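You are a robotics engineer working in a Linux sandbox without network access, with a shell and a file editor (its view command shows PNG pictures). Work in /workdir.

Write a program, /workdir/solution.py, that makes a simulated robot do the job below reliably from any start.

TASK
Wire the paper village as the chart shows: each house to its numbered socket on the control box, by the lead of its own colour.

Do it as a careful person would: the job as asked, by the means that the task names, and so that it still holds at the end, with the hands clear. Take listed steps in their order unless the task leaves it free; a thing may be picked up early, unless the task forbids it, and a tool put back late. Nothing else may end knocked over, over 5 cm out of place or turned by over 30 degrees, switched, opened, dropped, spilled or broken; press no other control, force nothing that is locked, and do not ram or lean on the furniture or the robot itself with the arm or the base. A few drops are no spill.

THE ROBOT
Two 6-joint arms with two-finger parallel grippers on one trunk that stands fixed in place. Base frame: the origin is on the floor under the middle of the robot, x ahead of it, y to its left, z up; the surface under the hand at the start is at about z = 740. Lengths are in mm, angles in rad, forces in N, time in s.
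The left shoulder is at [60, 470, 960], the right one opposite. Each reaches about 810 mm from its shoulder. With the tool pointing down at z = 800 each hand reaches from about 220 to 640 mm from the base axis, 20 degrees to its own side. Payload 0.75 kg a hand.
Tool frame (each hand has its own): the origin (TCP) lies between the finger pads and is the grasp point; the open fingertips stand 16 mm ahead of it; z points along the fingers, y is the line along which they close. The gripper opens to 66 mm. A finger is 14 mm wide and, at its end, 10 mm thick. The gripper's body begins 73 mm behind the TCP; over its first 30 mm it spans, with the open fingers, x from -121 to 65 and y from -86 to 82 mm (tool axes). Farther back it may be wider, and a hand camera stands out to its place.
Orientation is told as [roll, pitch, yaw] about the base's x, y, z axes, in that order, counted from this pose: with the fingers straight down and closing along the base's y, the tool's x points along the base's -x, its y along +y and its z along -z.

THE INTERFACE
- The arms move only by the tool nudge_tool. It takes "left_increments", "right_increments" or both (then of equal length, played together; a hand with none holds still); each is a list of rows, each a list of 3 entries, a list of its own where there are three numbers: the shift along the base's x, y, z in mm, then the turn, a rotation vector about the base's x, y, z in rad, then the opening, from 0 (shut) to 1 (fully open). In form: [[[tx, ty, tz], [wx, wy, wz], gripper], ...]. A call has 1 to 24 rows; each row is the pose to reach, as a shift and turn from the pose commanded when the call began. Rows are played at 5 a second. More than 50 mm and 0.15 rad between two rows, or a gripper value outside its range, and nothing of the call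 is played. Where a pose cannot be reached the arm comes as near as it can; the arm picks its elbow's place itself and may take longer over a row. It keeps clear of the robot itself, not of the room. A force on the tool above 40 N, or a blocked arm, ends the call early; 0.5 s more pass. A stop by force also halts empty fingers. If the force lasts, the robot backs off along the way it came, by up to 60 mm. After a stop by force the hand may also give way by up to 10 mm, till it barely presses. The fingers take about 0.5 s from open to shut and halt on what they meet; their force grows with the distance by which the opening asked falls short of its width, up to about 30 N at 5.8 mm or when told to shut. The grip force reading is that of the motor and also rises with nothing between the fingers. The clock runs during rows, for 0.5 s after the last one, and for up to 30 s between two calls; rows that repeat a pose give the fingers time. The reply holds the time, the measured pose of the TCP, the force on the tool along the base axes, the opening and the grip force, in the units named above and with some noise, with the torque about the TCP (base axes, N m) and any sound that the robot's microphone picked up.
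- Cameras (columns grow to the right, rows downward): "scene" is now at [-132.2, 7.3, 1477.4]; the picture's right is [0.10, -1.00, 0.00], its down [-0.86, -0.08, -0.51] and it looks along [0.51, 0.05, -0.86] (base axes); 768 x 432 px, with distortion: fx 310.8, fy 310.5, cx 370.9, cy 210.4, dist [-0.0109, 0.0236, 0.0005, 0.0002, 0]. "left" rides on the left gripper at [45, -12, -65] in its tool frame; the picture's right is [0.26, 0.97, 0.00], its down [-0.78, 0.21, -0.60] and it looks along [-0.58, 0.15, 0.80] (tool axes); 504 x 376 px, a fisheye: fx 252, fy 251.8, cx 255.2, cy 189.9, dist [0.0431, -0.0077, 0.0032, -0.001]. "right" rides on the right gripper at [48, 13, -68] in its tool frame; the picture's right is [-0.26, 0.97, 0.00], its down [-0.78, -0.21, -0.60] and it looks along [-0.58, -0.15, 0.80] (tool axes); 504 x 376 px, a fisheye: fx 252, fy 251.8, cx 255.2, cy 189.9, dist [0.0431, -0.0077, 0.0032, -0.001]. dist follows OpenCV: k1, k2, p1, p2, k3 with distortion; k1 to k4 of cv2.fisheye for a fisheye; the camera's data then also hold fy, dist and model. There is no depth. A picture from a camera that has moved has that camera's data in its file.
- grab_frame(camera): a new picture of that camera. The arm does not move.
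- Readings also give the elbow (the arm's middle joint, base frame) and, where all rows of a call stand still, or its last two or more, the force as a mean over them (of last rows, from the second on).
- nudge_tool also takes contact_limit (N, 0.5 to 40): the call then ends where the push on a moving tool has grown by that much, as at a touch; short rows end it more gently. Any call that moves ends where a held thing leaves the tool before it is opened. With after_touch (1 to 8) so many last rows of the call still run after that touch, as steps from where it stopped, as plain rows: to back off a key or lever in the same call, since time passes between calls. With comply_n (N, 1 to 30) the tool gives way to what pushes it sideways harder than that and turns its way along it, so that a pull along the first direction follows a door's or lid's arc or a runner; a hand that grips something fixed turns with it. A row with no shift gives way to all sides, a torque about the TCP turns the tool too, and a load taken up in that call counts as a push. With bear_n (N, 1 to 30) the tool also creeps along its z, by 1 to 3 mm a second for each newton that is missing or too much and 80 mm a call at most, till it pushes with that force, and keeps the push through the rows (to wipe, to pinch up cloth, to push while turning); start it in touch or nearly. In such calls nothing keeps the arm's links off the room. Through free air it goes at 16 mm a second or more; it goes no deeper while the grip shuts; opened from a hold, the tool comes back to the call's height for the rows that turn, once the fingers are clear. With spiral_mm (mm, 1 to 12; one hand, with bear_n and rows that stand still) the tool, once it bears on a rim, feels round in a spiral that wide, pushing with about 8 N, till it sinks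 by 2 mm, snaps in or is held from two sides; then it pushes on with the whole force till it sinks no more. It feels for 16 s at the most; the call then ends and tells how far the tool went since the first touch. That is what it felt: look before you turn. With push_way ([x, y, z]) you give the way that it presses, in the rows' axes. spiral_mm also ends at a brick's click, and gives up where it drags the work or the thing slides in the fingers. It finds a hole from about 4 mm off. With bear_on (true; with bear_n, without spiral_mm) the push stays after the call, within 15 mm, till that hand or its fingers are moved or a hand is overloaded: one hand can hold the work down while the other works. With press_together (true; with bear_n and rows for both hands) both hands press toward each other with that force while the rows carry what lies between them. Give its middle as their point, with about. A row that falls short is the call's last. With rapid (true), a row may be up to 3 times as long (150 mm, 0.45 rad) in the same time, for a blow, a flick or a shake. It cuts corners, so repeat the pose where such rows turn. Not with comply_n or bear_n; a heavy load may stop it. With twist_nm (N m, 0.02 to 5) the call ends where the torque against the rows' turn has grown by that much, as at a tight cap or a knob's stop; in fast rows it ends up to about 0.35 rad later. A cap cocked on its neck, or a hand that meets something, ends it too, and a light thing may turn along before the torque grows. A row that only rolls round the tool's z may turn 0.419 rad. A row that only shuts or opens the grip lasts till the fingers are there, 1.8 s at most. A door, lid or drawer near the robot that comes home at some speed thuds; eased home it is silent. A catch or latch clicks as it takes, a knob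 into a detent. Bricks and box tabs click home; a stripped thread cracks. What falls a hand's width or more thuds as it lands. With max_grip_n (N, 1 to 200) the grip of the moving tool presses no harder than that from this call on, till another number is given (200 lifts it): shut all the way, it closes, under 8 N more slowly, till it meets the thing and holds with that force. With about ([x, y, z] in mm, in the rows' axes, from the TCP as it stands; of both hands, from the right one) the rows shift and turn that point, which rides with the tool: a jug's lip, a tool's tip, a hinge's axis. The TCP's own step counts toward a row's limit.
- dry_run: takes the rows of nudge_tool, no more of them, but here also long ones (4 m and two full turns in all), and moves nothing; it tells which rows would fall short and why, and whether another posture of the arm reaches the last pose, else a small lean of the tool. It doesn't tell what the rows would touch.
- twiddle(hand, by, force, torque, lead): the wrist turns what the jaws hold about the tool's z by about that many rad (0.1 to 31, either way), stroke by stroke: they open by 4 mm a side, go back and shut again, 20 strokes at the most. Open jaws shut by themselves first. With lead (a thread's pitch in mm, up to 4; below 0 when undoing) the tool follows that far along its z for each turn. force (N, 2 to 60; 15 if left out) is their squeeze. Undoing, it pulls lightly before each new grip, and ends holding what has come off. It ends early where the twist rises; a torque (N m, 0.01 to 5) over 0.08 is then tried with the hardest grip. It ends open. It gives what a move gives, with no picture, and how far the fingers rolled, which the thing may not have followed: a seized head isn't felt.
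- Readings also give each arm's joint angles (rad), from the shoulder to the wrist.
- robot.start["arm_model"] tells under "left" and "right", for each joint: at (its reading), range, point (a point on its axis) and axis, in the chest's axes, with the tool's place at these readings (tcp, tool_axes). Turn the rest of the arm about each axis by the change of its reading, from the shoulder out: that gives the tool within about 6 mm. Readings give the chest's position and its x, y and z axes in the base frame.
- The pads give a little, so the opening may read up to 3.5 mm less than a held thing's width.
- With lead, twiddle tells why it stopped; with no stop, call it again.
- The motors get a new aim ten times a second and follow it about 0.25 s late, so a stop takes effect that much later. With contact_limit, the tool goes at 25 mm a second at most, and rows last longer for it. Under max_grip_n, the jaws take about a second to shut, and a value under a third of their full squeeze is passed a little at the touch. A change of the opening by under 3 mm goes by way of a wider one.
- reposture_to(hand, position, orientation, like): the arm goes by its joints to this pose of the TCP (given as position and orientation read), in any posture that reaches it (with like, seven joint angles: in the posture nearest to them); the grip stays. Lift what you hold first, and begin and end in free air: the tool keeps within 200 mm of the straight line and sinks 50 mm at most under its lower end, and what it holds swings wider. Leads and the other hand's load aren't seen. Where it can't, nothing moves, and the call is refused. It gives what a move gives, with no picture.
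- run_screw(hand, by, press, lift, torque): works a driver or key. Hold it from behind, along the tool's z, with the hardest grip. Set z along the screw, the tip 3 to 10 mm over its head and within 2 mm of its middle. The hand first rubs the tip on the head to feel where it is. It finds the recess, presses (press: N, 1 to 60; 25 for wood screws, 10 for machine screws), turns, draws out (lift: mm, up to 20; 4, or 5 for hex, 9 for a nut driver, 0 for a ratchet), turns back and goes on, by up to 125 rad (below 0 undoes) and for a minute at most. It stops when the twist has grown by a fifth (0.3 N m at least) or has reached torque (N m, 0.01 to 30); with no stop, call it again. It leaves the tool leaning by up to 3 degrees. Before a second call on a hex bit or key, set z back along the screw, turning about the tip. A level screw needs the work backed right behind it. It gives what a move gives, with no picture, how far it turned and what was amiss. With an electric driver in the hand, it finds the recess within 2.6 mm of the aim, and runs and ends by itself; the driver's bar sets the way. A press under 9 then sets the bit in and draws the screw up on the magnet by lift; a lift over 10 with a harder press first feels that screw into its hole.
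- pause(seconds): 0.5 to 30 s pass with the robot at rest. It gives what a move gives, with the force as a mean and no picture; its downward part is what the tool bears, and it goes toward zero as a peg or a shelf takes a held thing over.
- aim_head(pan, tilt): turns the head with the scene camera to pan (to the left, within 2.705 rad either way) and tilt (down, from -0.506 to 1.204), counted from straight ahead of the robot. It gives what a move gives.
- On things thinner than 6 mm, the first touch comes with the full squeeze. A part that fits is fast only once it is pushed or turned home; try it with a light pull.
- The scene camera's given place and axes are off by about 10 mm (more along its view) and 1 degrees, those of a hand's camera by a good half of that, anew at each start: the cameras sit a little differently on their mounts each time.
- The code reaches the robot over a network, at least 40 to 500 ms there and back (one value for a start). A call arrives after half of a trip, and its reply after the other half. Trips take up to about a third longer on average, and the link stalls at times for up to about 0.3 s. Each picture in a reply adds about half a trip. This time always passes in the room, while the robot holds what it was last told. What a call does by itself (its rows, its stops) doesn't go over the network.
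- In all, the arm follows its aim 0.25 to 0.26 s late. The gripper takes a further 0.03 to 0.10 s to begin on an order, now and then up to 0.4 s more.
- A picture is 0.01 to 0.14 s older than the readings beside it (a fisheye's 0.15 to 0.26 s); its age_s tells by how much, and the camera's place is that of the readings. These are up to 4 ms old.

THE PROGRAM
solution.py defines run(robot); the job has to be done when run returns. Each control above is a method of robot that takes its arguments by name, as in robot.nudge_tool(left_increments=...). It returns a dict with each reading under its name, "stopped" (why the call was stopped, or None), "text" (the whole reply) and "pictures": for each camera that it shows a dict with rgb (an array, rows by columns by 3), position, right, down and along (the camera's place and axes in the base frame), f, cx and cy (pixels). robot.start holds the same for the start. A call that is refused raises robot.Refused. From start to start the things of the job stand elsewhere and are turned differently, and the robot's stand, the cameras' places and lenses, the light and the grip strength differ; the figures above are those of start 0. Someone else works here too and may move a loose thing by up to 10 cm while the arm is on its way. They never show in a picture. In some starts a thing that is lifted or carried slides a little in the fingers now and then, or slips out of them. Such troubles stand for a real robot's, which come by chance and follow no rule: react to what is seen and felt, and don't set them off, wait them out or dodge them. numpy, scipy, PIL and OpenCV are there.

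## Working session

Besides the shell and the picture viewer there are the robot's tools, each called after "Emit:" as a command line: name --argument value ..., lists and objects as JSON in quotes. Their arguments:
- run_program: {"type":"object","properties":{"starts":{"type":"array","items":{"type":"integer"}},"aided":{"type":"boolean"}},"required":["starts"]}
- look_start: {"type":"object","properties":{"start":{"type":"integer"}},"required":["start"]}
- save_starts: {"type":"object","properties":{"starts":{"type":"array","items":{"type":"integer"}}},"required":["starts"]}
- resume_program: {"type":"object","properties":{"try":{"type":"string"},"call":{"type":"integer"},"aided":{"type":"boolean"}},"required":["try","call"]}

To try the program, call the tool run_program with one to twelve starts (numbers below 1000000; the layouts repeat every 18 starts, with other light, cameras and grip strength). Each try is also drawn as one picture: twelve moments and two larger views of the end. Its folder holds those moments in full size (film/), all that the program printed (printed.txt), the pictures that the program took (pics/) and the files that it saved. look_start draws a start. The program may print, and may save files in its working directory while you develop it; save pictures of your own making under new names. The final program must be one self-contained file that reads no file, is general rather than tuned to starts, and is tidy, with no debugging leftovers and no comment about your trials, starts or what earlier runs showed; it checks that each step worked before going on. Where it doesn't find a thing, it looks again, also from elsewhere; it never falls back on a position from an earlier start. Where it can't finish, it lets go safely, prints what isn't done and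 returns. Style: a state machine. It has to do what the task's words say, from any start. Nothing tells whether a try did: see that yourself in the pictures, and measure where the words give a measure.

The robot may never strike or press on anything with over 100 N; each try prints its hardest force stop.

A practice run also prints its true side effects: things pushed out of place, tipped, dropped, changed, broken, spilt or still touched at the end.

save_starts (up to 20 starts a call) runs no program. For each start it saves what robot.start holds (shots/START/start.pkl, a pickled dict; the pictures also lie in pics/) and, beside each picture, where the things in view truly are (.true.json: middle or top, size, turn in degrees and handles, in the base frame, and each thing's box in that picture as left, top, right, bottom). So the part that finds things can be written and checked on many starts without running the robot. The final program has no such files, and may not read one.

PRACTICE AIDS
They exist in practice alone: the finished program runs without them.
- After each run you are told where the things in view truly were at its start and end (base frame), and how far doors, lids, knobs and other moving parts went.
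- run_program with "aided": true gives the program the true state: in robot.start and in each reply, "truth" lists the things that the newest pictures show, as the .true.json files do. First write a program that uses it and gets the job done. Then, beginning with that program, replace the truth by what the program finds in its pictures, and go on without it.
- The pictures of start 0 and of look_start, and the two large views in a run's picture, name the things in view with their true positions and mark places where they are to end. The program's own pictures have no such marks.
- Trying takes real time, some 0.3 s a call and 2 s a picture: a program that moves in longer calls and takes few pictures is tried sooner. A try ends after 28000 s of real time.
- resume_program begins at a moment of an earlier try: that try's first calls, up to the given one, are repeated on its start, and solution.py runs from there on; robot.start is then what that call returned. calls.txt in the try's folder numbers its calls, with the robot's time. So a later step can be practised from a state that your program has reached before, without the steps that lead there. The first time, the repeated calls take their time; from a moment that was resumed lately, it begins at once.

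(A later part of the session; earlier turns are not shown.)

Emit:
run_program --starts '[18,19,20,21,22,23,24,25,26,27,28,29]' --aided true

```text
start 18: the program ran to its end; ended at 538 s after 305 calls; force stops 0; side effects: none; picture: runs/018_start18/film.png
truly, at the start (base frame, mm): green lead middle [228.0, -10.0, 743.0]; green plug middle [230.0, 253.0, 746.0], turned 0.0 degrees; green plug middle [226.0, -273.0, 746.0], turned 0.0 degrees; red lead middle [382.0, -164.0, 743.0]; red plug middle [422.0, 94.0, 746.0], turned -1.0 degrees; red plug middle [331.0, -421.0, 746.0], turned -11.0 degrees; pink lead middle [370.0, 73.0, 743.0]; pink plug middle [421.0, 330.0, 747.0], turned -9.0 degrees; pink plug middle [316.0, -182.0, 746.0], turned -2.0 degrees; yellow lead middle [323.0, -30.0, 743.0]; yellow plug middle [291.0, 229.0, 746.0], turned 10.0 degrees; yellow plug middle [372.0, -288.0, 746.0], turned 6.0 degrees; blue lead middle [432.0, -84.0, 743.0]; blue plug middle [443.0, 179.0, 746.0], turned -1.0 degrees; blue plug middle [421.0, -346.0, 746.0], turned -2.0 degrees; wiring chart middle [683.0, -9.0, 903.0], turned -91.0 degrees
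truly, at the end (base frame, mm): green lead middle [342.0, -89.0, 773.0]; green plug middle [457.0, 46.0, 773.0], turned -89.0 degrees; green plug middle [458.0, -260.0, 774.0], turned -90.0 degrees; red lead middle [349.0, 105.0, 758.0]; red plug middle [458.0, 280.0, 774.0], turned -90.0 degrees; red plug middle [458.0, -26.0, 774.0], turned 91.0 degrees; pink lead middle [362.0, -173.0, 755.0]; pink plug middle [457.0, 10.0, 774.0], turned -86.0 degrees; pink plug middle [456.0, -370.0, 774.0], turned 93.0 degrees; yellow lead middle [366.0, 48.0, 756.0]; yellow plug middle [458.0, 170.0, 774.0], turned -89.0 degrees; yellow plug middle [457.0, 81.0, 774.0], turned 110.0 degrees; blue lead middle [348.0, -57.0, 758.0]; blue plug middle [458.0, -62.0, 774.0], turned -90.0 degrees; blue plug middle [458.0, -150.0, 774.0], turned -90.0 degrees; wiring chart middle [683.0, -9.0, 903.0], turned -91.0 degrees
109 blue lead: plug not gripped
305 done: every house is wired to its socket
305 rounds 13 t 538.0 cpu 87

start 19: the program ran to its end; ended at 467 s after 265 calls; force stops 0; side effects: none; picture: runs/018_start19/film.png
truly, at the start (base frame, mm): green lead middle [250.0, 18.0, 743.0]; green plug middle [257.0, 280.0, 746.0], turned -1.0 degrees; green plug middle [244.0, -245.0, 746.0], turned -1.0 degrees; red lead middle [310.0, -199.0, 743.0]; red plug middle [262.0, 57.0, 746.0], turned 23.0 degrees; red plug middle [327.0, -460.0, 747.0], turned 3.0 degrees; pink lead middle [308.0, 7.0, 743.0]; pink plug middle [305.0, 269.0, 747.0], turned 2.0 degrees; pink plug middle [280.0, -252.0, 747.0], turned -21.0 degrees; yellow lead middle [380.0, -169.0, 743.0]; yellow plug middle [352.0, 93.0, 746.0], turned 6.0 degrees; yellow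 plug middle [409.0, -430.0, 746.0], turned 6.0 degrees; blue lead middle [432.0, -75.0, 743.0]; blue plug middle [433.0, 188.0, 746.0], turned 0.0 degrees; blue plug middle [431.0, -337.0, 746.0], turned 0.0 degrees; wiring chart middle [705.0, -58.0, 903.0], turned -90.0 degrees
truly, at the end (base frame, mm): green lead middle [343.0, -102.0, 754.0]; green plug middle [457.0, 47.0, 774.0], turned -94.0 degrees; green plug middle [457.0, -260.0, 773.0], turned 108.0 degrees; red lead middle [347.0, 111.0, 755.0]; red plug middle [458.0, 280.0, 774.0], turned 90.0 degrees; red plug middle [458.0, -26.0, 774.0], turned 93.0 degrees; pink lead middle [367.0, -173.0, 754.0]; pink plug middle [457.0, 11.0, 774.0], turned -94.0 degrees; pink plug middle [458.0, -370.0, 774.0], turned -94.0 degrees; yellow lead middle [390.0, 45.0, 755.0]; yellow plug middle [458.0, 170.0, 774.0], turned -104.0 degrees; yellow plug middle [457.0, 81.0, 774.0], turned 97.0 degrees; blue lead middle [366.0, -28.0, 754.0]; blue plug middle [458.0, -62.0, 774.0], turned -92.0 degrees; blue plug middle [458.0, -150.0, 774.0], turned -95.0 degrees; wiring chart middle [705.0, -58.0, 903.0], turned -90.0 degrees
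265 done: every house is wired to its socket
265 rounds 12 t 466.7 cpu 81

start 20: the program ran to its end; ended at 633 s after 323 calls; force stops 0; side effects: none; picture: runs/018_start20/film.png
truly, at the start (base frame, mm): green lead middle [242.0, -161.0, 743.0]; green plug middle [247.0, 102.0, 746.0], turned -1.0 degrees; green plug middle [238.0, -424.0, 746.0], turned -1.0 degrees; red lead middle [322.0, -11.0, 743.0]; red plug middle [313.0, 249.0, 746.0], turned 4.0 degrees; red plug middle [348.0, -271.0, 746.0], turned 9.0 degrees; pink lead middle [285.0, -83.0, 743.0]; pink plug middle [307.0, 178.0, 746.0], turned -5.0 degrees; pink plug middle [262.0, -345.0, 746.0], turned -5.0 degrees; yellow lead middle [347.0, -149.0, 743.0]; yellow plug middle [354.0, 112.0, 746.0], turned 5.0 degrees; yellow plug middle [332.0, -411.0, 746.0], turned -2.0 degrees; blue lead middle [408.0, 10.0, 743.0]; blue plug middle [386.0, 272.0, 746.0], turned 5.0 degrees; blue plug middle [430.0, -252.0, 746.0], turned 5.0 degrees; wiring chart middle [735.0, -146.0, 903.0], turned -80.0 degrees
truly, at the end (base frame, mm): green lead middle [342.0, -154.0, 754.0]; green plug middle [458.0, -4.0, 774.0], turned -89.0 degrees; green plug middle [457.0, -310.0, 774.0], turned 87.0 degrees; red lead middle [353.0, 49.0, 754.0]; red plug middle [458.0, 230.0, 774.0], turned -90.0 degrees; red plug middle [458.0, -76.0, 774.0], turned -85.0 degrees; pink lead middle [363.0, -230.0, 756.0]; pink plug middle [457.0, -39.0, 774.0], turned -90.0 degrees; yellow lead middle [345.0, 15.0, 754.0]; yellow plug middle [458.0, 120.0, 774.0], turned -89.0 degrees; yellow plug middle [458.0, 32.0, 774.0], turned 88.0 degrees; blue lead middle [362.0, -81.0, 752.0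]; blue plug middle [457.0, -111.0, 774.0], turned 74.0 degrees; blue plug middle [456.0, -200.0, 774.0], turned 88.0 degrees
254 pink lead: no plug where it can be picked up
323 done: every house is wired to its socket
323 rounds 14 t 632.6 cpu 94

start 21: the program ran to its end; ended at 478 s after 249 calls; force stops 0; side effects: none; picture: runs/018_start21/film.png
truly, at the start (base frame, mm): green lead middle [238.0, -16.0, 743.0]; green plug middle [228.0, 247.0, 746.0], turned 3.0 degrees; green plug middle [250.0, -278.0, 746.0], turned 3.0 degrees; red lead middle [354.0, 42.0, 744.0]; red plug middle [396.0, 301.0, 746.0], turned -11.0 degrees; red plug middle [294.0, -211.0, 747.0], turned -13.0 degrees; pink lead middle [293.0, -23.0, 743.0]; pink plug middle [272.0, 239.0, 746.0], turned 5.0 degrees; pink plug middle [317.0, -284.0, 746.0], turned 5.0 degrees; yellow lead middle [348.0, 4.0, 743.0]; yellow plug middle [327.0, 264.0, 746.0], turned 3.0 degrees; yellow plug middle [355.0, -255.0, 746.0], turned 0.0 degrees; blue lead middle [433.0, -19.0, 743.0]; blue plug middle [435.0, 243.0, 746.0], turned 0.0 degrees; blue plug middle [431.0, -282.0, 746.0], turned 0.0 degrees; wiring chart middle [754.0, -177.0, 903.0], turned -84.0 degrees
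truly, at the end (base frame, mm): green lead middle [342.0, -105.0, 754.0]; green plug middle [458.0, 46.0, 773.0], turned -87.0 degrees; green plug middle [458.0, -260.0, 774.0], turned 41.0 degrees; red lead middle [345.0, 116.0, 752.0]; red plug middle [458.0, 280.0, 774.0], turned -86.0 degrees; red plug middle [457.0, -27.0, 774.0], turned 86.0 degrees; pink lead middle [364.0, -181.0, 755.0]; pink plug middle [458.0, 10.0, 774.0], turned -90.0 degrees; pink plug middle [457.0, -370.0, 773.0], turned 95.0 degrees; yellow lead middle [331.0, 97.0, 753.0]; yellow plug middle [458.0, 170.0, 774.0], turned -88.0 degrees; yellow plug middle [457.0, 81.0, 774.0], turned -79.0 degrees; blue lead middle [348.0, -49.0, 754.0]; blue plug middle [457.0, -61.0, 774.0], turned -95.0 degrees; blue plug middle [458.0, -150.0, 774.0], turned 90.0 degrees
249 done: every house is wired to its socket
249 rounds 12 t 477.5 cpu 72

start 22: the program ran to its end; ended at 627 s after 359 calls; force stops 1, the hardest at 40 N; side effects: none; picture: runs/018_start22/film.png
truly, at the start (base frame, mm): green lead middle [237.0, 3.0, 743.0]; green plug middle [236.0, 266.0, 746.0], turned 1.0 degrees; green plug middle [239.0, -260.0, 746.0], turned 1.0 degrees; red lead middle [280.0, -10.0, 743.0]; red plug middle [280.0, 253.0, 746.0], turned 0.0 degrees; red plug middle [281.0, -273.0, 746.0], turned 0.0 degrees; pink lead middle [318.0, -95.0, 743.0]; pink plug middle [320.0, 168.0, 746.0], turned 0.0 degrees; pink plug middle [315.0, -358.0, 746.0], turned 0.0 degrees; yellow lead middle [360.0, -55.0, 743.0]; yellow plug middle [354.0, 208.0, 746.0], turned 2.0 degrees; yellow plug middle [367.0, -317.0, 746.0], turned 2.0 degrees; blue lead middle [433.0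, -66.0, 743.0]; blue plug middle [429.0, 196.0, 746.0], turned 1.0 degrees; blue plug middle [437.0, -329.0, 746.0], turned 1.0 degrees; wiring chart middle [697.0, -18.0, 903.0], turned -88.0 degrees
truly, at the end (base frame, mm): green lead middle [340.0, -98.0, 755.0]; green plug middle [457.0, 46.0, 773.0], turned -87.0 degrees; green plug middle [457.0, -260.0, 773.0], turned -110.0 degrees; red lead middle [342.0, 122.0, 754.0]; red plug middle [457.0, 280.0, 773.0], turned -84.0 degrees; red plug middle [458.0, -26.0, 774.0], turned 93.0 degrees; pink lead middle [363.0, -181.0, 755.0]; pink plug middle [458.0, 10.0, 774.0], turned -89.0 degrees; pink plug middle [458.0, -370.0, 774.0], turned 92.0 degrees; yellow lead middle [357.0, 56.0, 754.0]; yellow plug middle [458.0, 170.0, 774.0], turned 90.0 degrees; yellow plug middle [457.0, 82.0, 774.0], turned 91.0 degrees; blue lead middle [345.0, -99.0, 756.0]; blue plug middle [458.0, -62.0, 774.0], turned -90.0 degrees; blue plug middle [458.0, -150.0, 774.0], turned -90.0 degrees; wiring chart middle [697.0, -18.0, 903.0], turned -88.0 degrees
204 hindered: stopped in row 7 (right hand): the force on the tool passed its limit at 40 N (the readings are from after the stop); the commanded pose is now the measured one
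359 done: every house is wired to its socket
359 rounds 16 t 626.9 cpu 113

start 23: the program ran to its end; ended at 860 s after 475 calls; force stops 0; side effects: none; picture: runs/018_start23/film.png
truly, at the start (base frame, mm): green lead middle [337.0, -179.0, 743.0]; green plug middle [301.0, 81.0, 746.0], turned 8.0 degrees; green plug middle [373.0, -439.0, 746.0], turned 8.0 degrees; red lead middle [404.0, -230.0, 743.0]; red plug middle [345.0, 26.0, 747.0], turned 11.0 degrees; red plug middle [464.0, -486.0, 746.0], turned 13.0 degrees; pink lead middle [397.0, 36.0, 744.0]; pink plug middle [427.0, 296.0, 746.0], turned -6.0 degrees; pink plug middle [368.0, -224.0, 746.0], turned -1.0 degrees; yellow lead middle [399.0, -90.0, 744.0]; yellow plug middle [423.0, 169.0, 747.0], turned -1.0 degrees; yellow plug middle [381.0, -350.0, 747.0], turned -3.0 degrees; blue lead middle [446.0, -76.0, 743.0]; blue plug middle [455.0, 186.0, 746.0], turned -2.0 degrees; blue plug middle [440.0, -339.0, 746.0], turned 1.0 degrees
truly, at the end (base frame, mm): green lead middle [392.0, -159.0, 753.0]; green plug middle [507.0, -5.0, 773.0], turned -83.0 degrees; green plug middle [508.0, -310.0, 774.0], turned 91.0 degrees; red lead middle [444.0, -80.0, 766.0]; red plug middle [488.0, -11.0, 747.0], turned 118.0 degrees; red plug middle [508.0, -76.0, 774.0], turned 92.0 degrees; pink lead middle [425.0, -208.0, 756.0]; pink plug middle [507.0, -40.0, 774.0], turned -91.0 degrees; pink plug middle [507.0, -419.0, 774.0], turned 88.0 degrees; yellow lead middle [431.0, -11.0, 757.0]; yellow plug middle [507.0, 119.0, 774.0], turned 94.0 degrees; yellow plug middle [507.0, 31.0, 774.0], turned -87.0 degrees; blue lead middle [407.0, -108.0, 752.0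]; blue plug middle [508.0, -112.0, 774.0], turned -90.0 degrees; blue plug middle [508.0, -200.0, 774.0], turned 90.0 degrees
89 red lead: the cable isn't where it can be gripped
100 red lead: the cable isn't where it can be gripped
124 red lead: the cable isn't where it can be gripped
133 red lead: the cable isn't where it can be gripped
220 red lead: the cable isn't where it can be gripped
279 red lead: the cable isn't where it can be gripped
280 hindered: row 1 steps farther than a row can; nothing moved
299 red lead: the cable isn't where it can be gripped
323 red lead: the cable isn't where it can be gripped
332 red lead: the cable isn't where it can be gripped
475 cut [1, 2, 3, 4, 5, 6, 7, 8, 9]
475 rounds 28 t 858.9 cpu 198

start 24: the program ran to its end; ended at 627 s after 282 calls; force stops 0; side effects: none; picture: runs/018_start24/film.png
truly, at the start (base frame, mm): green lead middle [255.0, -53.0, 743.0]; green plug middle [258.0, 210.0, 746.0], turned 0.0 degrees; green plug middle [252.0, -315.0, 746.0], turned 0.0 degrees; red lead middle [339.0, -192.0, 743.0]; red plug middle [299.0, 67.0, 746.0], turned 4.0 degrees; red plug middle [383.0, -450.0, 746.0], turned 9.0 degrees; pink lead middle [324.0, 51.0, 744.0]; pink plug middle [322.0, 313.0, 747.0], turned 2.0 degrees; pink plug middle [342.0, -211.0, 747.0], turned 1.0 degrees; yellow lead middle [327.0, -85.0, 743.0]; yellow plug middle [355.0, 175.0, 746.0], turned -4.0 degrees; yellow plug middle [302.0, -346.0, 746.0], turned -4.0 degrees; blue lead middle [430.0, -61.0, 743.0]; blue plug middle [430.0, 201.0, 746.0], turned 0.0 degrees; blue plug middle [430.0, -324.0, 746.0], turned 0.0 degrees; wiring chart middle [747.0, 69.0, 903.0], turned -84.0 degrees
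truly, at the end (base frame, mm): green lead middle [343.0, -100.0, 758.0]; green plug middle [458.0, 46.0, 774.0], turned -91.0 degrees; green plug middle [458.0, -260.0, 774.0], turned 94.0 degrees; red lead middle [378.0, 116.0, 755.0]; red plug middle [457.0, 280.0, 775.0], turned 91.0 degrees; red plug middle [458.0, -26.0, 774.0], turned 87.0 degrees; pink lead middle [372.0, -166.0, 752.0]; pink plug middle [458.0, 10.0, 774.0], turned -92.0 degrees; yellow lead middle [354.0, 56.0, 758.0]; yellow plug middle [458.0, 170.0, 774.0], turned -90.0 degrees; yellow plug middle [457.0, 81.0, 774.0], turned 93.0 degrees; blue lead middle [345.0, -51.0, 757.0]; blue plug middle [458.0, -62.0, 774.0], turned -91.0 degrees; blue plug middle [457.0, -150.0, 774.0], turned 89.0 degrees
282 done: every house is wired to its socket
282 rounds 13 t 626.8 cpu 88

start 25: the program ran to its end; ended at 851 s after 483 calls; force stops 3, the hardest at 40 N; side effects: vl blue lead b is still touched; picture: runs/018_start25/film.png
truly, at the start (base frame, mm): green lead middle [274.0, 110.0, 743.0]; green plug middle [321.0, 368.0, 746.0], turned -10.0 degrees; green plug middle [227.0, -149.0, 746.0], turned -10.0 degrees; red lead middle [325.0, -140.0, 743.0]; red plug middle [299.0, 122.0, 746.0], turned 6.0 degrees; red plug middle [350.0, -401.0, 746.0], turned 6.0 degrees; pink lead middle [341.0, 108.0, 743.0]; pink plug middle [361.0, 370.0, 746.0], turned -4.0 degrees; pink plug middle [320.0, -154.0, 746.0], turned -4.0 degrees; yellow lead middle [382.0, -96.0, 743.0]; yellow plug middle [356.0, 164.0, 746.0], turned 6.0 degrees; yellow plug middle [410.0, -355.0, 746.0], turned 5.0 degrees; blue lead middle [415.0, -27.0, 743.0]; blue plug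 middle [371.0, 232.0, 746.0], turned 2.0 degrees; blue plug middle [459.0, -285.0, 747.0], turned 4.0 degrees
truly, at the end (base frame, mm): green lead middle [371.0, -89.0, 758.0]; green plug middle [455.0, 45.0, 774.0], turned -92.0 degrees; green plug middle [458.0, -260.0, 774.0], turned 90.0 degrees; red lead middle [345.0, 121.0, 754.0]; red plug middle [457.0, -26.0, 774.0], turned 91.0 degrees; pink lead middle [365.0, -177.0, 750.0]; pink plug middle [457.0, 9.0, 773.0], turned -83.0 degrees; pink plug middle [457.0, -370.0, 773.0], turned 93.0 degrees; yellow lead middle [371.0, 54.0, 752.0]; yellow plug middle [458.0, 170.0, 774.0], turned 91.0 degrees; yellow plug middle [457.0, 82.0, 774.0], turned 93.0 degrees; blue lead middle [367.0, -70.0, 762.0]; blue plug middle [458.0, -62.0, 774.0], turned -82.0 degrees; blue plug middle [457.0, -150.0, 773.0], turned -89.0 degrees; wiring chart middle [746.0, -20.0, 903.0], turned -84.0 degrees
27 hindered: stopped in row 4 (left hand): the held thing left the tool; the commanded pose is now the measured one
148 hindered: stopped in row 1 (right hand): the force on the tool passed its limit at 40 N (the readings are from after the stop); the commanded pose is now the measured one
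150 pink lead: plug lost
311 blue lead: plug didn't go in
311 blue lead: plug lost
351 hindered: row 1 steps farther than a row can; nothing moved
366 green lead: the cable isn't where it can be gripped
393 hindered: stopped in row 1 (right hand): the force on the tool passed its limit at 40 N (the readings are from after the stop); the commanded pose is now the measured one
407 hindered: stopped in row 1 (right hand): the force on the tool passed its limit at 40 N (the readings are from after the stop); the commanded pose is now the measured one
483 cut [0, 1, 2, 3, 4, 5, 6, 8, 9]
483 rounds 26 t 851.0 cpu 140

start 26: the program ran to its end; ended at 808 s after 446 calls; force stops 0; side effects: none; picture: runs/018_start26/film.png
truly, at the start (base frame, mm): green lead middle [243.0, -87.0, 743.0]; green plug middle [243.0, 176.0, 746.0], turned 0.0 degrees; green plug middle [244.0, -350.0, 746.0], turned 0.0 degrees; red lead middle [288.0, -84.0, 743.0]; red plug middle [298.0, 178.0, 746.0], turned -2.0 degrees; red plug middle [278.0, -347.0, 746.0], turned -2.0 degrees; pink lead middle [424.0, 31.0, 743.0]; pink plug middle [412.0, 294.0, 746.0], turned 3.0 degrees; pink plug middle [436.0, -231.0, 746.0], turned 3.0 degrees; yellow lead middle [340.0, -56.0, 743.0]; yellow plug middle [334.0, 206.0, 746.0], turned 2.0 degrees; yellow plug middle [346.0, -319.0, 746.0], turned 2.0 degrees; blue lead middle [404.0, -120.0, 743.0]; blue plug middle [385.0, 142.0, 746.0], turned 4.0 degrees; blue plug middle [423.0, -382.0, 746.0], turned 4.0 degrees; wiring chart middle [708.0, -94.0, 903.0], turned -93.0 degrees
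truly, at the end (base frame, mm): green lead middle [341.0, -158.0, 755.0]; green plug middle [458.0, -4.0, 774.0], turned -89.0 degrees; green plug middle [458.0, -310.0, 774.0], turned -134.0 degrees; red lead middle [345.0, 63.0, 756.0]; red plug middle [458.0, 230.0, 774.0], turned -89.0 degrees; red plug middle [458.0, -76.0, 774.0], turned 90.0 degrees; pink lead middle [381.0, -215.0, 758.0]; pink plug middle [457.0, -41.0, 774.0], turned -87.0 degrees; yellow lead middle [329.0, 52.0, 752.0]; yellow plug middle [458.0, 120.0, 774.0], turned -89.0 degrees; yellow plug middle [457.0, 31.0, 774.0], turned 92.0 degrees; blue lead middle [348.0, -119.0, 753.0]; blue plug middle [458.0, -112.0, 774.0], turned -85.0 degrees; blue plug middle [457.0, -200.0, 773.0], turned -92.0 degrees
194 hindered: stopped in row 7 (right hand): the arm was blocked; the commanded pose is now the measured one
253 pink lead: the cable isn't where it can be gripped
382 hindered: stopped in row 17 (left hand): the held thing left the tool; the commanded pose is now the measured one
446 done: every house is wired to its socket
446 rounds 23 t 808.2 cpu 147

start 27: the program ran to its end; ended at 501 s after 275 calls; force stops 0; side effects: none; picture: runs/018_start27/film.png
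truly, at the start (base frame, mm): green lead middle [246.0, -126.0, 743.0]; green plug middle [267.0, 134.0, 747.0], turned 0.0 degrees; green plug middle [233.0, -388.0, 746.0], turned -4.0 degrees; red lead middle [248.0, -46.0, 743.0]; red plug middle [226.0, 214.0, 746.0], turned 4.0 degrees; red plug middle [267.0, -306.0, 746.0], turned 3.0 degrees; pink lead middle [344.0, 67.0, 743.0]; pink plug middle [374.0, 328.0, 746.0], turned -7.0 degrees; pink plug middle [313.0, -193.0, 746.0], turned -2.0 degrees; yellow lead middle [326.0, -12.0, 743.0]; yellow plug middle [314.0, 230.0, 746.0], turned -21.0 degrees; yellow plug middle [363.0, -258.0, 746.0], turned -9.0 degrees; blue lead middle [413.0, -120.0, 743.0]; blue plug middle [433.0, 142.0, 746.0], turned -4.0 degrees; blue plug middle [393.0, -382.0, 746.0], turned -4.0 degrees
truly, at the end (base frame, mm): green lead middle [356.0, -78.0, 754.0]; green plug middle [458.0, 46.0, 774.0], turned -89.0 degrees; green plug middle [458.0, -260.0, 774.0], turned -115.0 degrees; red lead middle [359.0, 90.0, 759.0]; red plug middle [458.0, 280.0, 774.0], turned -89.0 degrees; red plug middle [458.0, -26.0, 774.0], turned 91.0 degrees; pink lead middle [366.0, -177.0, 753.0]; pink plug middle [458.0, 10.0, 774.0], turned -91.0 degrees; pink plug middle [458.0, -370.0, 773.0], turned 94.0 degrees; yellow lead middle [347.0, 76.0, 751.0]; yellow plug middle [458.0, 170.0, 774.0], turned -90.0 degrees; yellow plug middle [457.0, 81.0, 774.0], turned -84.0 degrees; blue lead middle [396.0, -117.0, 763.0]; blue plug middle [457.0, -61.0, 774.0], turned -93.0 degrees; blue plug middle [458.0, -150.0, 774.0], turned 89.0 degrees
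105 pink lead: no plug where it can be picked up
275 done: every house is wired to its socket
275 rounds 12 t 501.3 cpu 80

start 28: the program ran to its end; ended at 522 s after 259 calls; force stops 0; side effects: none; picture: runs/018_start28/film.png
truly, at the start (base frame, mm): green lead middle [315.0, 55.0, 743.0]; green plug middle [333.0, 317.0, 746.0], turned -4.0 degrees; green plug middle [296.0, -207.0, 746.0], turned -4.0 degrees; red lead middle [394.0, -151.0, 743.0]; red plug middle [337.0, 105.0, 746.0], turned 10.0 degrees; red plug middle [450.0, -406.0, 746.0], turned 12.0 degrees; pink lead middle [349.0, -137.0, 743.0]; pink plug middle [379.0, 123.0, 746.0], turned -4.0 degrees; pink plug middle [322.0, -398.0, 746.0], turned -6.0 degrees; yellow lead middle [401.0, -50.0, 743.0]; yellow plug middle [412.0, 212.0, 746.0], turned -2.0 degrees; yellow plug middle [385.0, -310.0, 746.0], turned 5.0 degrees; blue lead middle [477.0, -50.0, 743.0]; blue plug middle [471.0, 213.0, 746.0], turned 2.0 degrees; blue plug middle [483.0, -313.0, 746.0], turned 2.0 degrees
truly, at the end (base frame, mm): green lead middle [393.0, -102.0, 754.0]; green plug middle [508.0, 46.0, 774.0], turned -92.0 degrees; green plug middle [508.0, -260.0, 774.0], turned 87.0 degrees; red lead middle [405.0, 113.0, 752.0]; red plug middle [508.0, 280.0, 774.0], turned -90.0 degrees; red plug middle [508.0, -26.0, 774.0], turned 90.0 degrees; pink lead middle [413.0, -176.0, 753.0]; pink plug middle [507.0, 10.0, 773.0], turned -81.0 degrees; pink plug middle [508.0, -370.0, 774.0], turned 90.0 degrees; yellow lead middle [418.0, 49.0, 759.0]; yellow plug middle [508.0, 170.0, 774.0], turned -88.0 degrees; yellow plug middle [507.0, 81.0, 774.0], turned 65.0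 degrees; blue lead middle [422.0, -26.0, 753.0]; blue plug middle [507.0, -61.0, 774.0], turned -93.0 degrees; blue plug middle [508.0, -150.0, 774.0], turned -90.0 degrees
259 done: every house is wired to its socket
259 rounds 12 t 521.7 cpu 79

start 29: the program ran to its end; ended at 854 s after 443 calls; force stops 0; side effects: none; picture: runs/018_start29/film.png
truly, at the start (base frame, mm): green lead middle [239.0, -61.0, 743.0]; green plug middle [235.0, 202.0, 746.0], turned 1.0 degrees; green plug middle [242.0, -324.0, 746.0], turned 1.0 degrees; red lead middle [277.0, -35.0, 743.0]; red plug middle [273.0, 227.0, 746.0], turned 1.0 degrees; red plug middle [282.0, -298.0, 746.0], turned 1.0 degrees; pink lead middle [335.0, -138.0, 743.0]; pink plug middle [334.0, 125.0, 746.0], turned 0.0 degrees; pink plug middle [335.0, -401.0, 746.0], turned 0.0 degrees; yellow lead middle [416.0, -138.0, 744.0]; yellow plug middle [429.0, 123.0, 746.0], turned -3.0 degrees; yellow plug middle [402.0, -397.0, 746.0], turned -1.0 degrees; blue lead middle [396.0, -57.0, 743.0]; blue plug middle [361.0, 200.0, 746.0], turned 8.0 degrees; blue plug middle [441.0, -314.0, 747.0], turned 3.0 degrees
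truly, at the end (base frame, mm): green lead middle [238.0, -61.0, 743.0]; green plug middle [235.0, 202.0, 747.0], turned 1.0 degrees; green plug middle [242.0, -324.0, 747.0], turned 1.0 degrees; red lead middle [277.0, -39.0, 743.0]; red plug middle [273.0, 223.0, 747.0], turned 0.0 degrees; red plug middle [282.0, -302.0, 747.0], turned 2.0 degrees; pink lead middle [373.0, -169.0, 752.0]; pink plug middle [458.0, 10.0, 774.0], turned -90.0 degrees; pink plug middle [458.0, -370.0, 774.0], turned -92.0 degrees; yellow lead middle [372.0, 49.0, 757.0]; yellow plug middle [457.0, 170.0, 773.0], turned -84.0 degrees; yellow plug middle [458.0, 82.0, 774.0], turned 90.0 degrees; blue lead middle [398.0, -2.0, 773.0]; blue plug middle [408.0, -74.0, 747.0], turned -145.0 degrees; blue plug middle [458.0, -150.0, 775.0], turned -88.0 degrees; wiring chart middle [735.0, -115.0, 903.0], turned -82.0 degrees
33 hindered: row 1 steps farther than a row can; nothing moved
143 hindered: stopped in row 7 (left hand): the held thing left the tool; the commanded pose is now the measured one
159 yellow lead: no plug where it can be picked up
164 yellow lead: no plug where it can be picked up
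194 yellow lead: the cable isn't where it can be gripped
312 yellow lead: plug didn't go in
328 yellow lead: no plug where it can be picked up
357 yellow lead: no plug where it can be picked up
379 yellow lead: plug didn't go in
443 cut [1, 2, 4, 7, 9]
443 rounds 24 t 853.0 cpu 148
```

```bash
cd /workdir; ls; ls dev dev/parts runs | head -150; wc -l dev/parts/*.py; cat dev/build.sh dev/brief.sh
```

```text
__pycache__
dev
pics
runs
shots
solution.py
start0
dev:
__pycache__
arms.pkl
ba0.py
ba1.pkl
ba1.py
brief.sh
build.sh
cal.pkl
cm.pkl
col.pkl
ctl.py
exp.py
ff.pkl
fing0.py
fr.py
fr2.py
fr3.py
fr4.py
fr5.py
fr6.py
hand0.py
hold.pkl
holes0.py
id0.pkl
id0.py
id1.py
id2.py
id3.py
kin0.py
kin1.py
lay.py
ld.py
lib.py
mk_tab.py
opts.py
parts
parts_016
plug0.py
rec.py
rect0.py
sh1.py
sh2.py
show11.py
show9.py
sub.py
t1.py
t10.py
t11.py
t12.py
t13.py
t14.py
t15.py
t16.py
t17.py
t18.py
t19.py
t2.py
t20.py
t21.py
t3.py
t4.py
t5.py
t6.py
t7.py
t8.py
t9.py
tab.pkl
tab.py
trace.py
tri0.py
v

dev/parts:
p1_base.py
p2_arm.py
p3_see.py
p4_cal.py
p5_plug.py
p6_chart.py
p7_room.py
p8_job.py

runs:
002_start1
003_start0
004_start0
005_start0
006_start0
007_start0
008_start0
009_start0
010_start0
011_start0
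012_start0
013_start0
013_start15
014_start0
014_start1
014_start2
014_start3
014_start4
014_start5
014_start6
014_start7
014_start8
015_start10
015_start11
015_start12
015_start13
015_start14
015_start15
015_start16
015_start17
015_start9
016_start0
016_start9
017_start0
017_start14
017_start2
017_start5
017_start7
017_start9
018_start18
018_start19
018_start20
018_start21
018_start22
018_start23
018_start24
018_start25
018_start26
018_start27
018_start28
018_start29
  134 dev/parts/p1_base.py
  122 dev/parts/p2_arm.py
  125 dev/parts/p3_see.py
   99 dev/parts/p4_cal.py
  228 dev/parts/p5_plug.py
   46 dev/parts/p6_chart.py
  179 dev/parts/p7_room.py
  456 dev/parts/p8_job.py
 1389 total
#!/bin/sh
cd /workdir/dev; cat parts/p*.py > /workdir/solution.py
[ "$1" = final ] || cat trace.py >> /workdir/solution.py
python -m py_compile /workdir/solution.py
#!/bin/sh
# short form of a trace
grep -E "== (approach|tug|grasp|lay_down|recover|inspect|finish)|hold |press |seat |!!|stopp|pop" $1/trace.txt | grep -v houses: | cut -c1-${2:-150}
```

```bash
cd /workdir; cat dev/parts/p1*.py dev/parts/p2*.py
```

```text
import re
from collections import Counter
from functools import cached_property
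from itertools import combinations, product

import cv2
import numpy as np
from scipy import ndimage
from scipy.optimize import least_squares, linear_sum_assignment
from scipy.spatial.transform import Rotation

SIDES = ("left", "right")
AHEAD, LEFT, UP = np.eye(3)
FINGERS_DOWN = np.diag([-1.0, 1.0, -1.0])
JOINTS = [0, 1, 3, 4, 5, 6]
GRASP = np.array([0.0, 0.0, 11.0])


# ---------------------------------------------------------------- geometry

def unit(v):
    return v / np.linalg.norm(v, axis=-1, keepdims=True)


def turn(vector):
    return Rotation.from_rotvec(vector).as_matrix()


def turn_about(axis, angles):
    angles, cross = np.asarray(angles)[..., None, None], np.cross(np.eye(3), axis)
    return np.eye(3) + np.sin(angles) * cross + (1 - np.cos(angles)) * (cross @ cross)


def apply(matrix, vector):
    return (matrix @ vector[..., None])[..., 0]


def transposed(matrix):
    return np.swapaxes(matrix, -1, -2)


def wrap(angle):
    return (angle + np.pi) % (2 * np.pi) - np.pi


def angle_about(axis, a, b):
    return np.arctan2(np.cross(a, b) @ axis, (a * b).sum(-1) - (a @ axis) * (b @ axis))


def heading(yaw):
    return np.stack([np.cos(yaw), np.sin(yaw), np.zeros_like(yaw)], -1)


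def frame_of(pose):
    """TCP and tool axes of a pose.

    A pose is [x, y, z, yaw, lean, roll]: the point between the fingertips that a plug's axis runs through, the
    heading of that axis, the lean of the fingers toward the pin, and their roll about the axis.
    """
    pose = np.asarray(pose, float)
    axes = turn_about(UP, pose[..., 3]) @ turn_about(AHEAD, pose[..., 5]) @ turn_about(LEFT, -pose[..., 4])
    axes = axes @ FINGERS_DOWN
    return pose[..., :3] - axes @ GRASP, axes


def pose_of(tcp, axes):
    yaw, roll, pitch = Rotation.from_matrix(axes @ FINGERS_DOWN).as_euler("ZXY")
    return np.r_[tcp + axes @ GRASP, yaw, -pitch, roll]


def shifted(pose, shift):
    return pose + np.r_[shift, 0.0, 0.0, 0.0]


class Chain:
    """Kinematics of one arm, for one posture or for many at once."""

    def __init__(self, model, chest):
        self.at = np.array(model["at"])[JOINTS]
        self.range = np.array(model["range"])[JOINTS]
        self.points = np.array(model["point"])[JOINTS] + chest
        self.axes = unit(np.array(model["axis"])[JOINTS])
        self.tcp = np.array(model["tcp"]) + chest
        self.tool = Rotation.from_matrix(np.array(model["tool_axes"]).T).as_matrix()

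    def forward(self, joints):
        rotation, shift = np.eye(3), np.zeros(3)
        for j, (point, axis) in enumerate(zip(self.points, self.axes)):
            step = turn_about(axis, joints[..., j] - self.at[j])
            shift = shift + apply(rotation, point - step @ point)
            rotation = rotation @ step
        return rotation @ self.tcp + shift, rotation @ self.tool

    def inverse(self, tcp, tool):
        """Joint angles with the elbow up and the wrist unflipped, and the reach left over in mm."""
        axis = self.axes
        shoulder, elbow, wrist = self.points[[1, 2, 4]]
        upper, fore = elbow - shoulder, wrist - elbow
        whole = tool @ self.tool.T
        goal = tcp + whole @ (wrist - self.tcp) - shoulder
        span, a, b = np.linalg.norm(goal, axis=-1), np.linalg.norm(upper), np.linalg.norm(fore)
        bend = angle_about(axis[2], upper, fore)
        d0 = angle_about(axis[0], upper + fore, goal)
        d2 = np.sign(bend) * np.arccos(np.clip((span**2 - a * a - b * b) / (2 * a * b), -1, 1)) - bend
        d1 = angle_about(axis[1], upper + turn_about(axis[2], d2) @ fore, apply(turn_about(axis[0], -d0), goal))
        rest = transposed(turn_about(axis[0], d0) @ turn_about(axis[1], d1) @ turn_about(axis[2], d2)) @ whole
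        kink = angle_about(axis[4], axis[3], axis[5])
        d4 = np.sign(kink) * np.arccos(np.clip(rest @ axis[5] @ axis[3], -1, 1)) - kink
        d3 = angle_about(axis[3], turn_about(axis[4], d4) @ axis[5], rest @ axis[5])
        rest = transposed(turn_about(axis[3], d3) @ turn_about(axis[4], d4)) @ rest
        d5 = angle_about(axis[5], axis[4], rest @ axis[4])
        return wrap(self.at + np.stack([d0, d1, d2, d3, d4, d5], -1)), a + b - span


class Lens:
    """A fisheye camera's mapping between rays and pixels."""

    def __init__(self, picture):
        self.focal = np.array([picture["f"], picture["fy"]])
        self.centre = np.array([picture["cx"], picture["cy"]])
        self.series = np.r_[picture["dist"][3::-1], 1.0]

    def pixels(self, rays):
        radius = np.hypot(rays[..., 0], rays[..., 1]) + 1e-9
        angle = np.arctan2(radius, rays[..., 2])
        scale = angle * np.polyval(self.series, np.minimum(angle, 1.3) ** 2) / radius
        return rays[..., :2] * scale[..., None] * self.focal + self.centre

    def rays(self, pixels):
        plane = (np.asarray(pixels, float) - self.centre) / self.focal
        angle = radius = np.linalg.norm(plane, axis=-1, keepdims=True) + 1e-9
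        for _ in range(6):
            angle = radius / np.polyval(self.series, angle**2)
        return np.concatenate([plane / radius * np.sin(angle), np.cos(angle)], -1)


# ---------------------------------------------------------------- the arms

JOINT_PLAY = np.array([4.8, 12.5, 7.0, 2.0, 2.5, 4.5]) / 1000
JOINT_STIFFNESS = np.array([65.0, 300.0, 230.0, 55.0, 110.0, 15.0]) * 1000
SAG = 9.0
FULL_OPENING = 66.0


def picture_frame(picture):
    axes = np.array([picture["right"], picture["down"], picture["along"]], float).T
    return np.array(picture["position"], float), Rotation.from_matrix(axes).as_matrix()


def route(poses, step):
    """Poses along straight lines through the given ones, a row apart."""
    path = []
    for a, b in zip(poses, poses[1:]):
        count = int(np.ceil(max(np.linalg.norm((b - a)[:3]) / step, np.abs(b - a)[3:].sum() / 0.11, 1)))
        path.extend(np.linspace(a, b, count + 1)[1:])


class Arm:
    """One arm: its readings, and the corrections that lead from them to the true hand and camera."""

    def __init__(self, side, start):
        self.side = side
        self.sign = 1.0 if side == "left" else -1.0
        self.chain = Chain(start["arm_model"][side], np.array(start["chest position"]))
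        self.lens = Lens(start["pictures"][side])
        self.errors = np.zeros(12)
        self.fingers = None
        self.sightings = []
        self.white = np.ones(3)
        self.lag = np.zeros(6)
        self.windup = np.zeros(6)
        self.opening = FULL_OPENING
        self.read(start)
        tcp, tool = self.chain.forward(self.joints)
        place, axes = picture_frame(start["pictures"][side])
        self.mount_place, self.mount_axes = (place - tcp) @ tool, tool.T @ axes
        self.aim = self.pose()
        self.bearing = np.zeros(3)

    def forget_corrections(self):
        self.errors = np.zeros(12)
        self.white = np.ones(3)
        self.aim = self.pose()

    def read(self, reply):
        tool = Rotation.from_euler("xyz", reply[self.side + "_orientation"]).as_matrix() @ FINGERS_DOWN
        self.joints = self.chain.inverse(np.array(reply[self.side + "_position"]), tool)[0]
        self.width = reply[self.side + "_gripper_width"]

    def joints_of_picture(self, picture):
        place, axes = picture_frame(picture)
        tool = axes @ self.mount_axes.T
        return self.chain.inverse(place - tool @ self.mount_place, tool)[0]

    def mount(self, errors):
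        """The camera's place and axes in the tool frame. Errors are six joint offsets, a shift and a turn."""
        return self.mount_place + errors[6:9], turn(errors[9:12]) @ self.mount_axes

    def camera(self, joints, errors):
        tcp, tool = self.chain.forward(joints + errors[:6])
        place, axes = self.mount(errors)
        return tcp + tool @ place, tool @ axes

    def unwound(self, pose):
        """The pose with the heading that lies within the travel of the last joint."""
        joints = self.solve(pose)[0]
        near = self.sign * (joints[5] - joints[0])
        return np.r_[pose[:3], near + wrap(pose[3] - near), pose[4:]]

    def frame(self):
        return self.chain.forward(self.joints + self.errors[:6])

    def pose(self):
        return self.unwound(pose_of(*self.frame()))

    def solve(self, poses):
        """Joint readings for true poses, and the reach left over."""
        joints, spare = self.chain.inverse(*frame_of(poses))
        return joints - self.errors[:6], spare

    def reaches(self, poses):
        joints, spare = self.solve(poses)
        within = (joints > self.chain.range[:, 0] + 0.06) & (joints < self.chain.range[:, 1] - 0.06)
        return within.all(-1) & (joints[..., 4] > 0.25) & (spare > 12)

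    def origin(self):
        """The pose from which the next motion counts.

        It is the true one, less the part of the miss that is mere tremor, and the aim along the way that it bears.
        """
        pose = self.pose()
        miss = (self.aim - pose)[:3]
        tremor = np.clip(0.35 * miss, -1.5, 1.5)
        return shifted(pose, tremor + (miss - tremor) @ self.bearing * self.bearing)

    def note_stop(self):
        """A stop makes the measured pose the commanded one, from which the arm would sag."""
        self.lag = self.solve(shifted(self.pose(), -SAG * UP))[0] - self.joints
        self.windup = np.zeros(6)
        self.aim = self.pose()

    def rows(self, path, bearing, forces):
        """Rows along the path. Each joint is led by its play, and by its give under the force along the bearing."""
        before = self.solve(self.origin())[0]
        commands = [before + self.lag + self.windup]
        for joints, force in zip(self.solve(path)[0], np.broadcast_to(forces, len(path))):
            levers = (self.chain.forward(joints + 1e-4 * np.eye(6))[0] - self.chain.forward(joints)[0]) / 1e-4
            self.windup = levers @ bearing * force / JOINT_STIFFNESS
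            self.lag = np.clip(self.lag + 6 * (joints - before), -JOINT_PLAY, JOINT_PLAY)
            commands.append(joints + self.lag + self.windup)
            before = joints
        self.aim, self.bearing = path[-1], bearing
        tcp, tool = self.chain.forward(np.array(commands))
        turns = Rotation.from_matrix(tool[1:] @ tool[0].T).as_rotvec()
        return [[(p - tcp[0]).tolist(), w.tolist(), self.opening / FULL_OPENING] for p, w in zip(tcp[1:], turns)]
```

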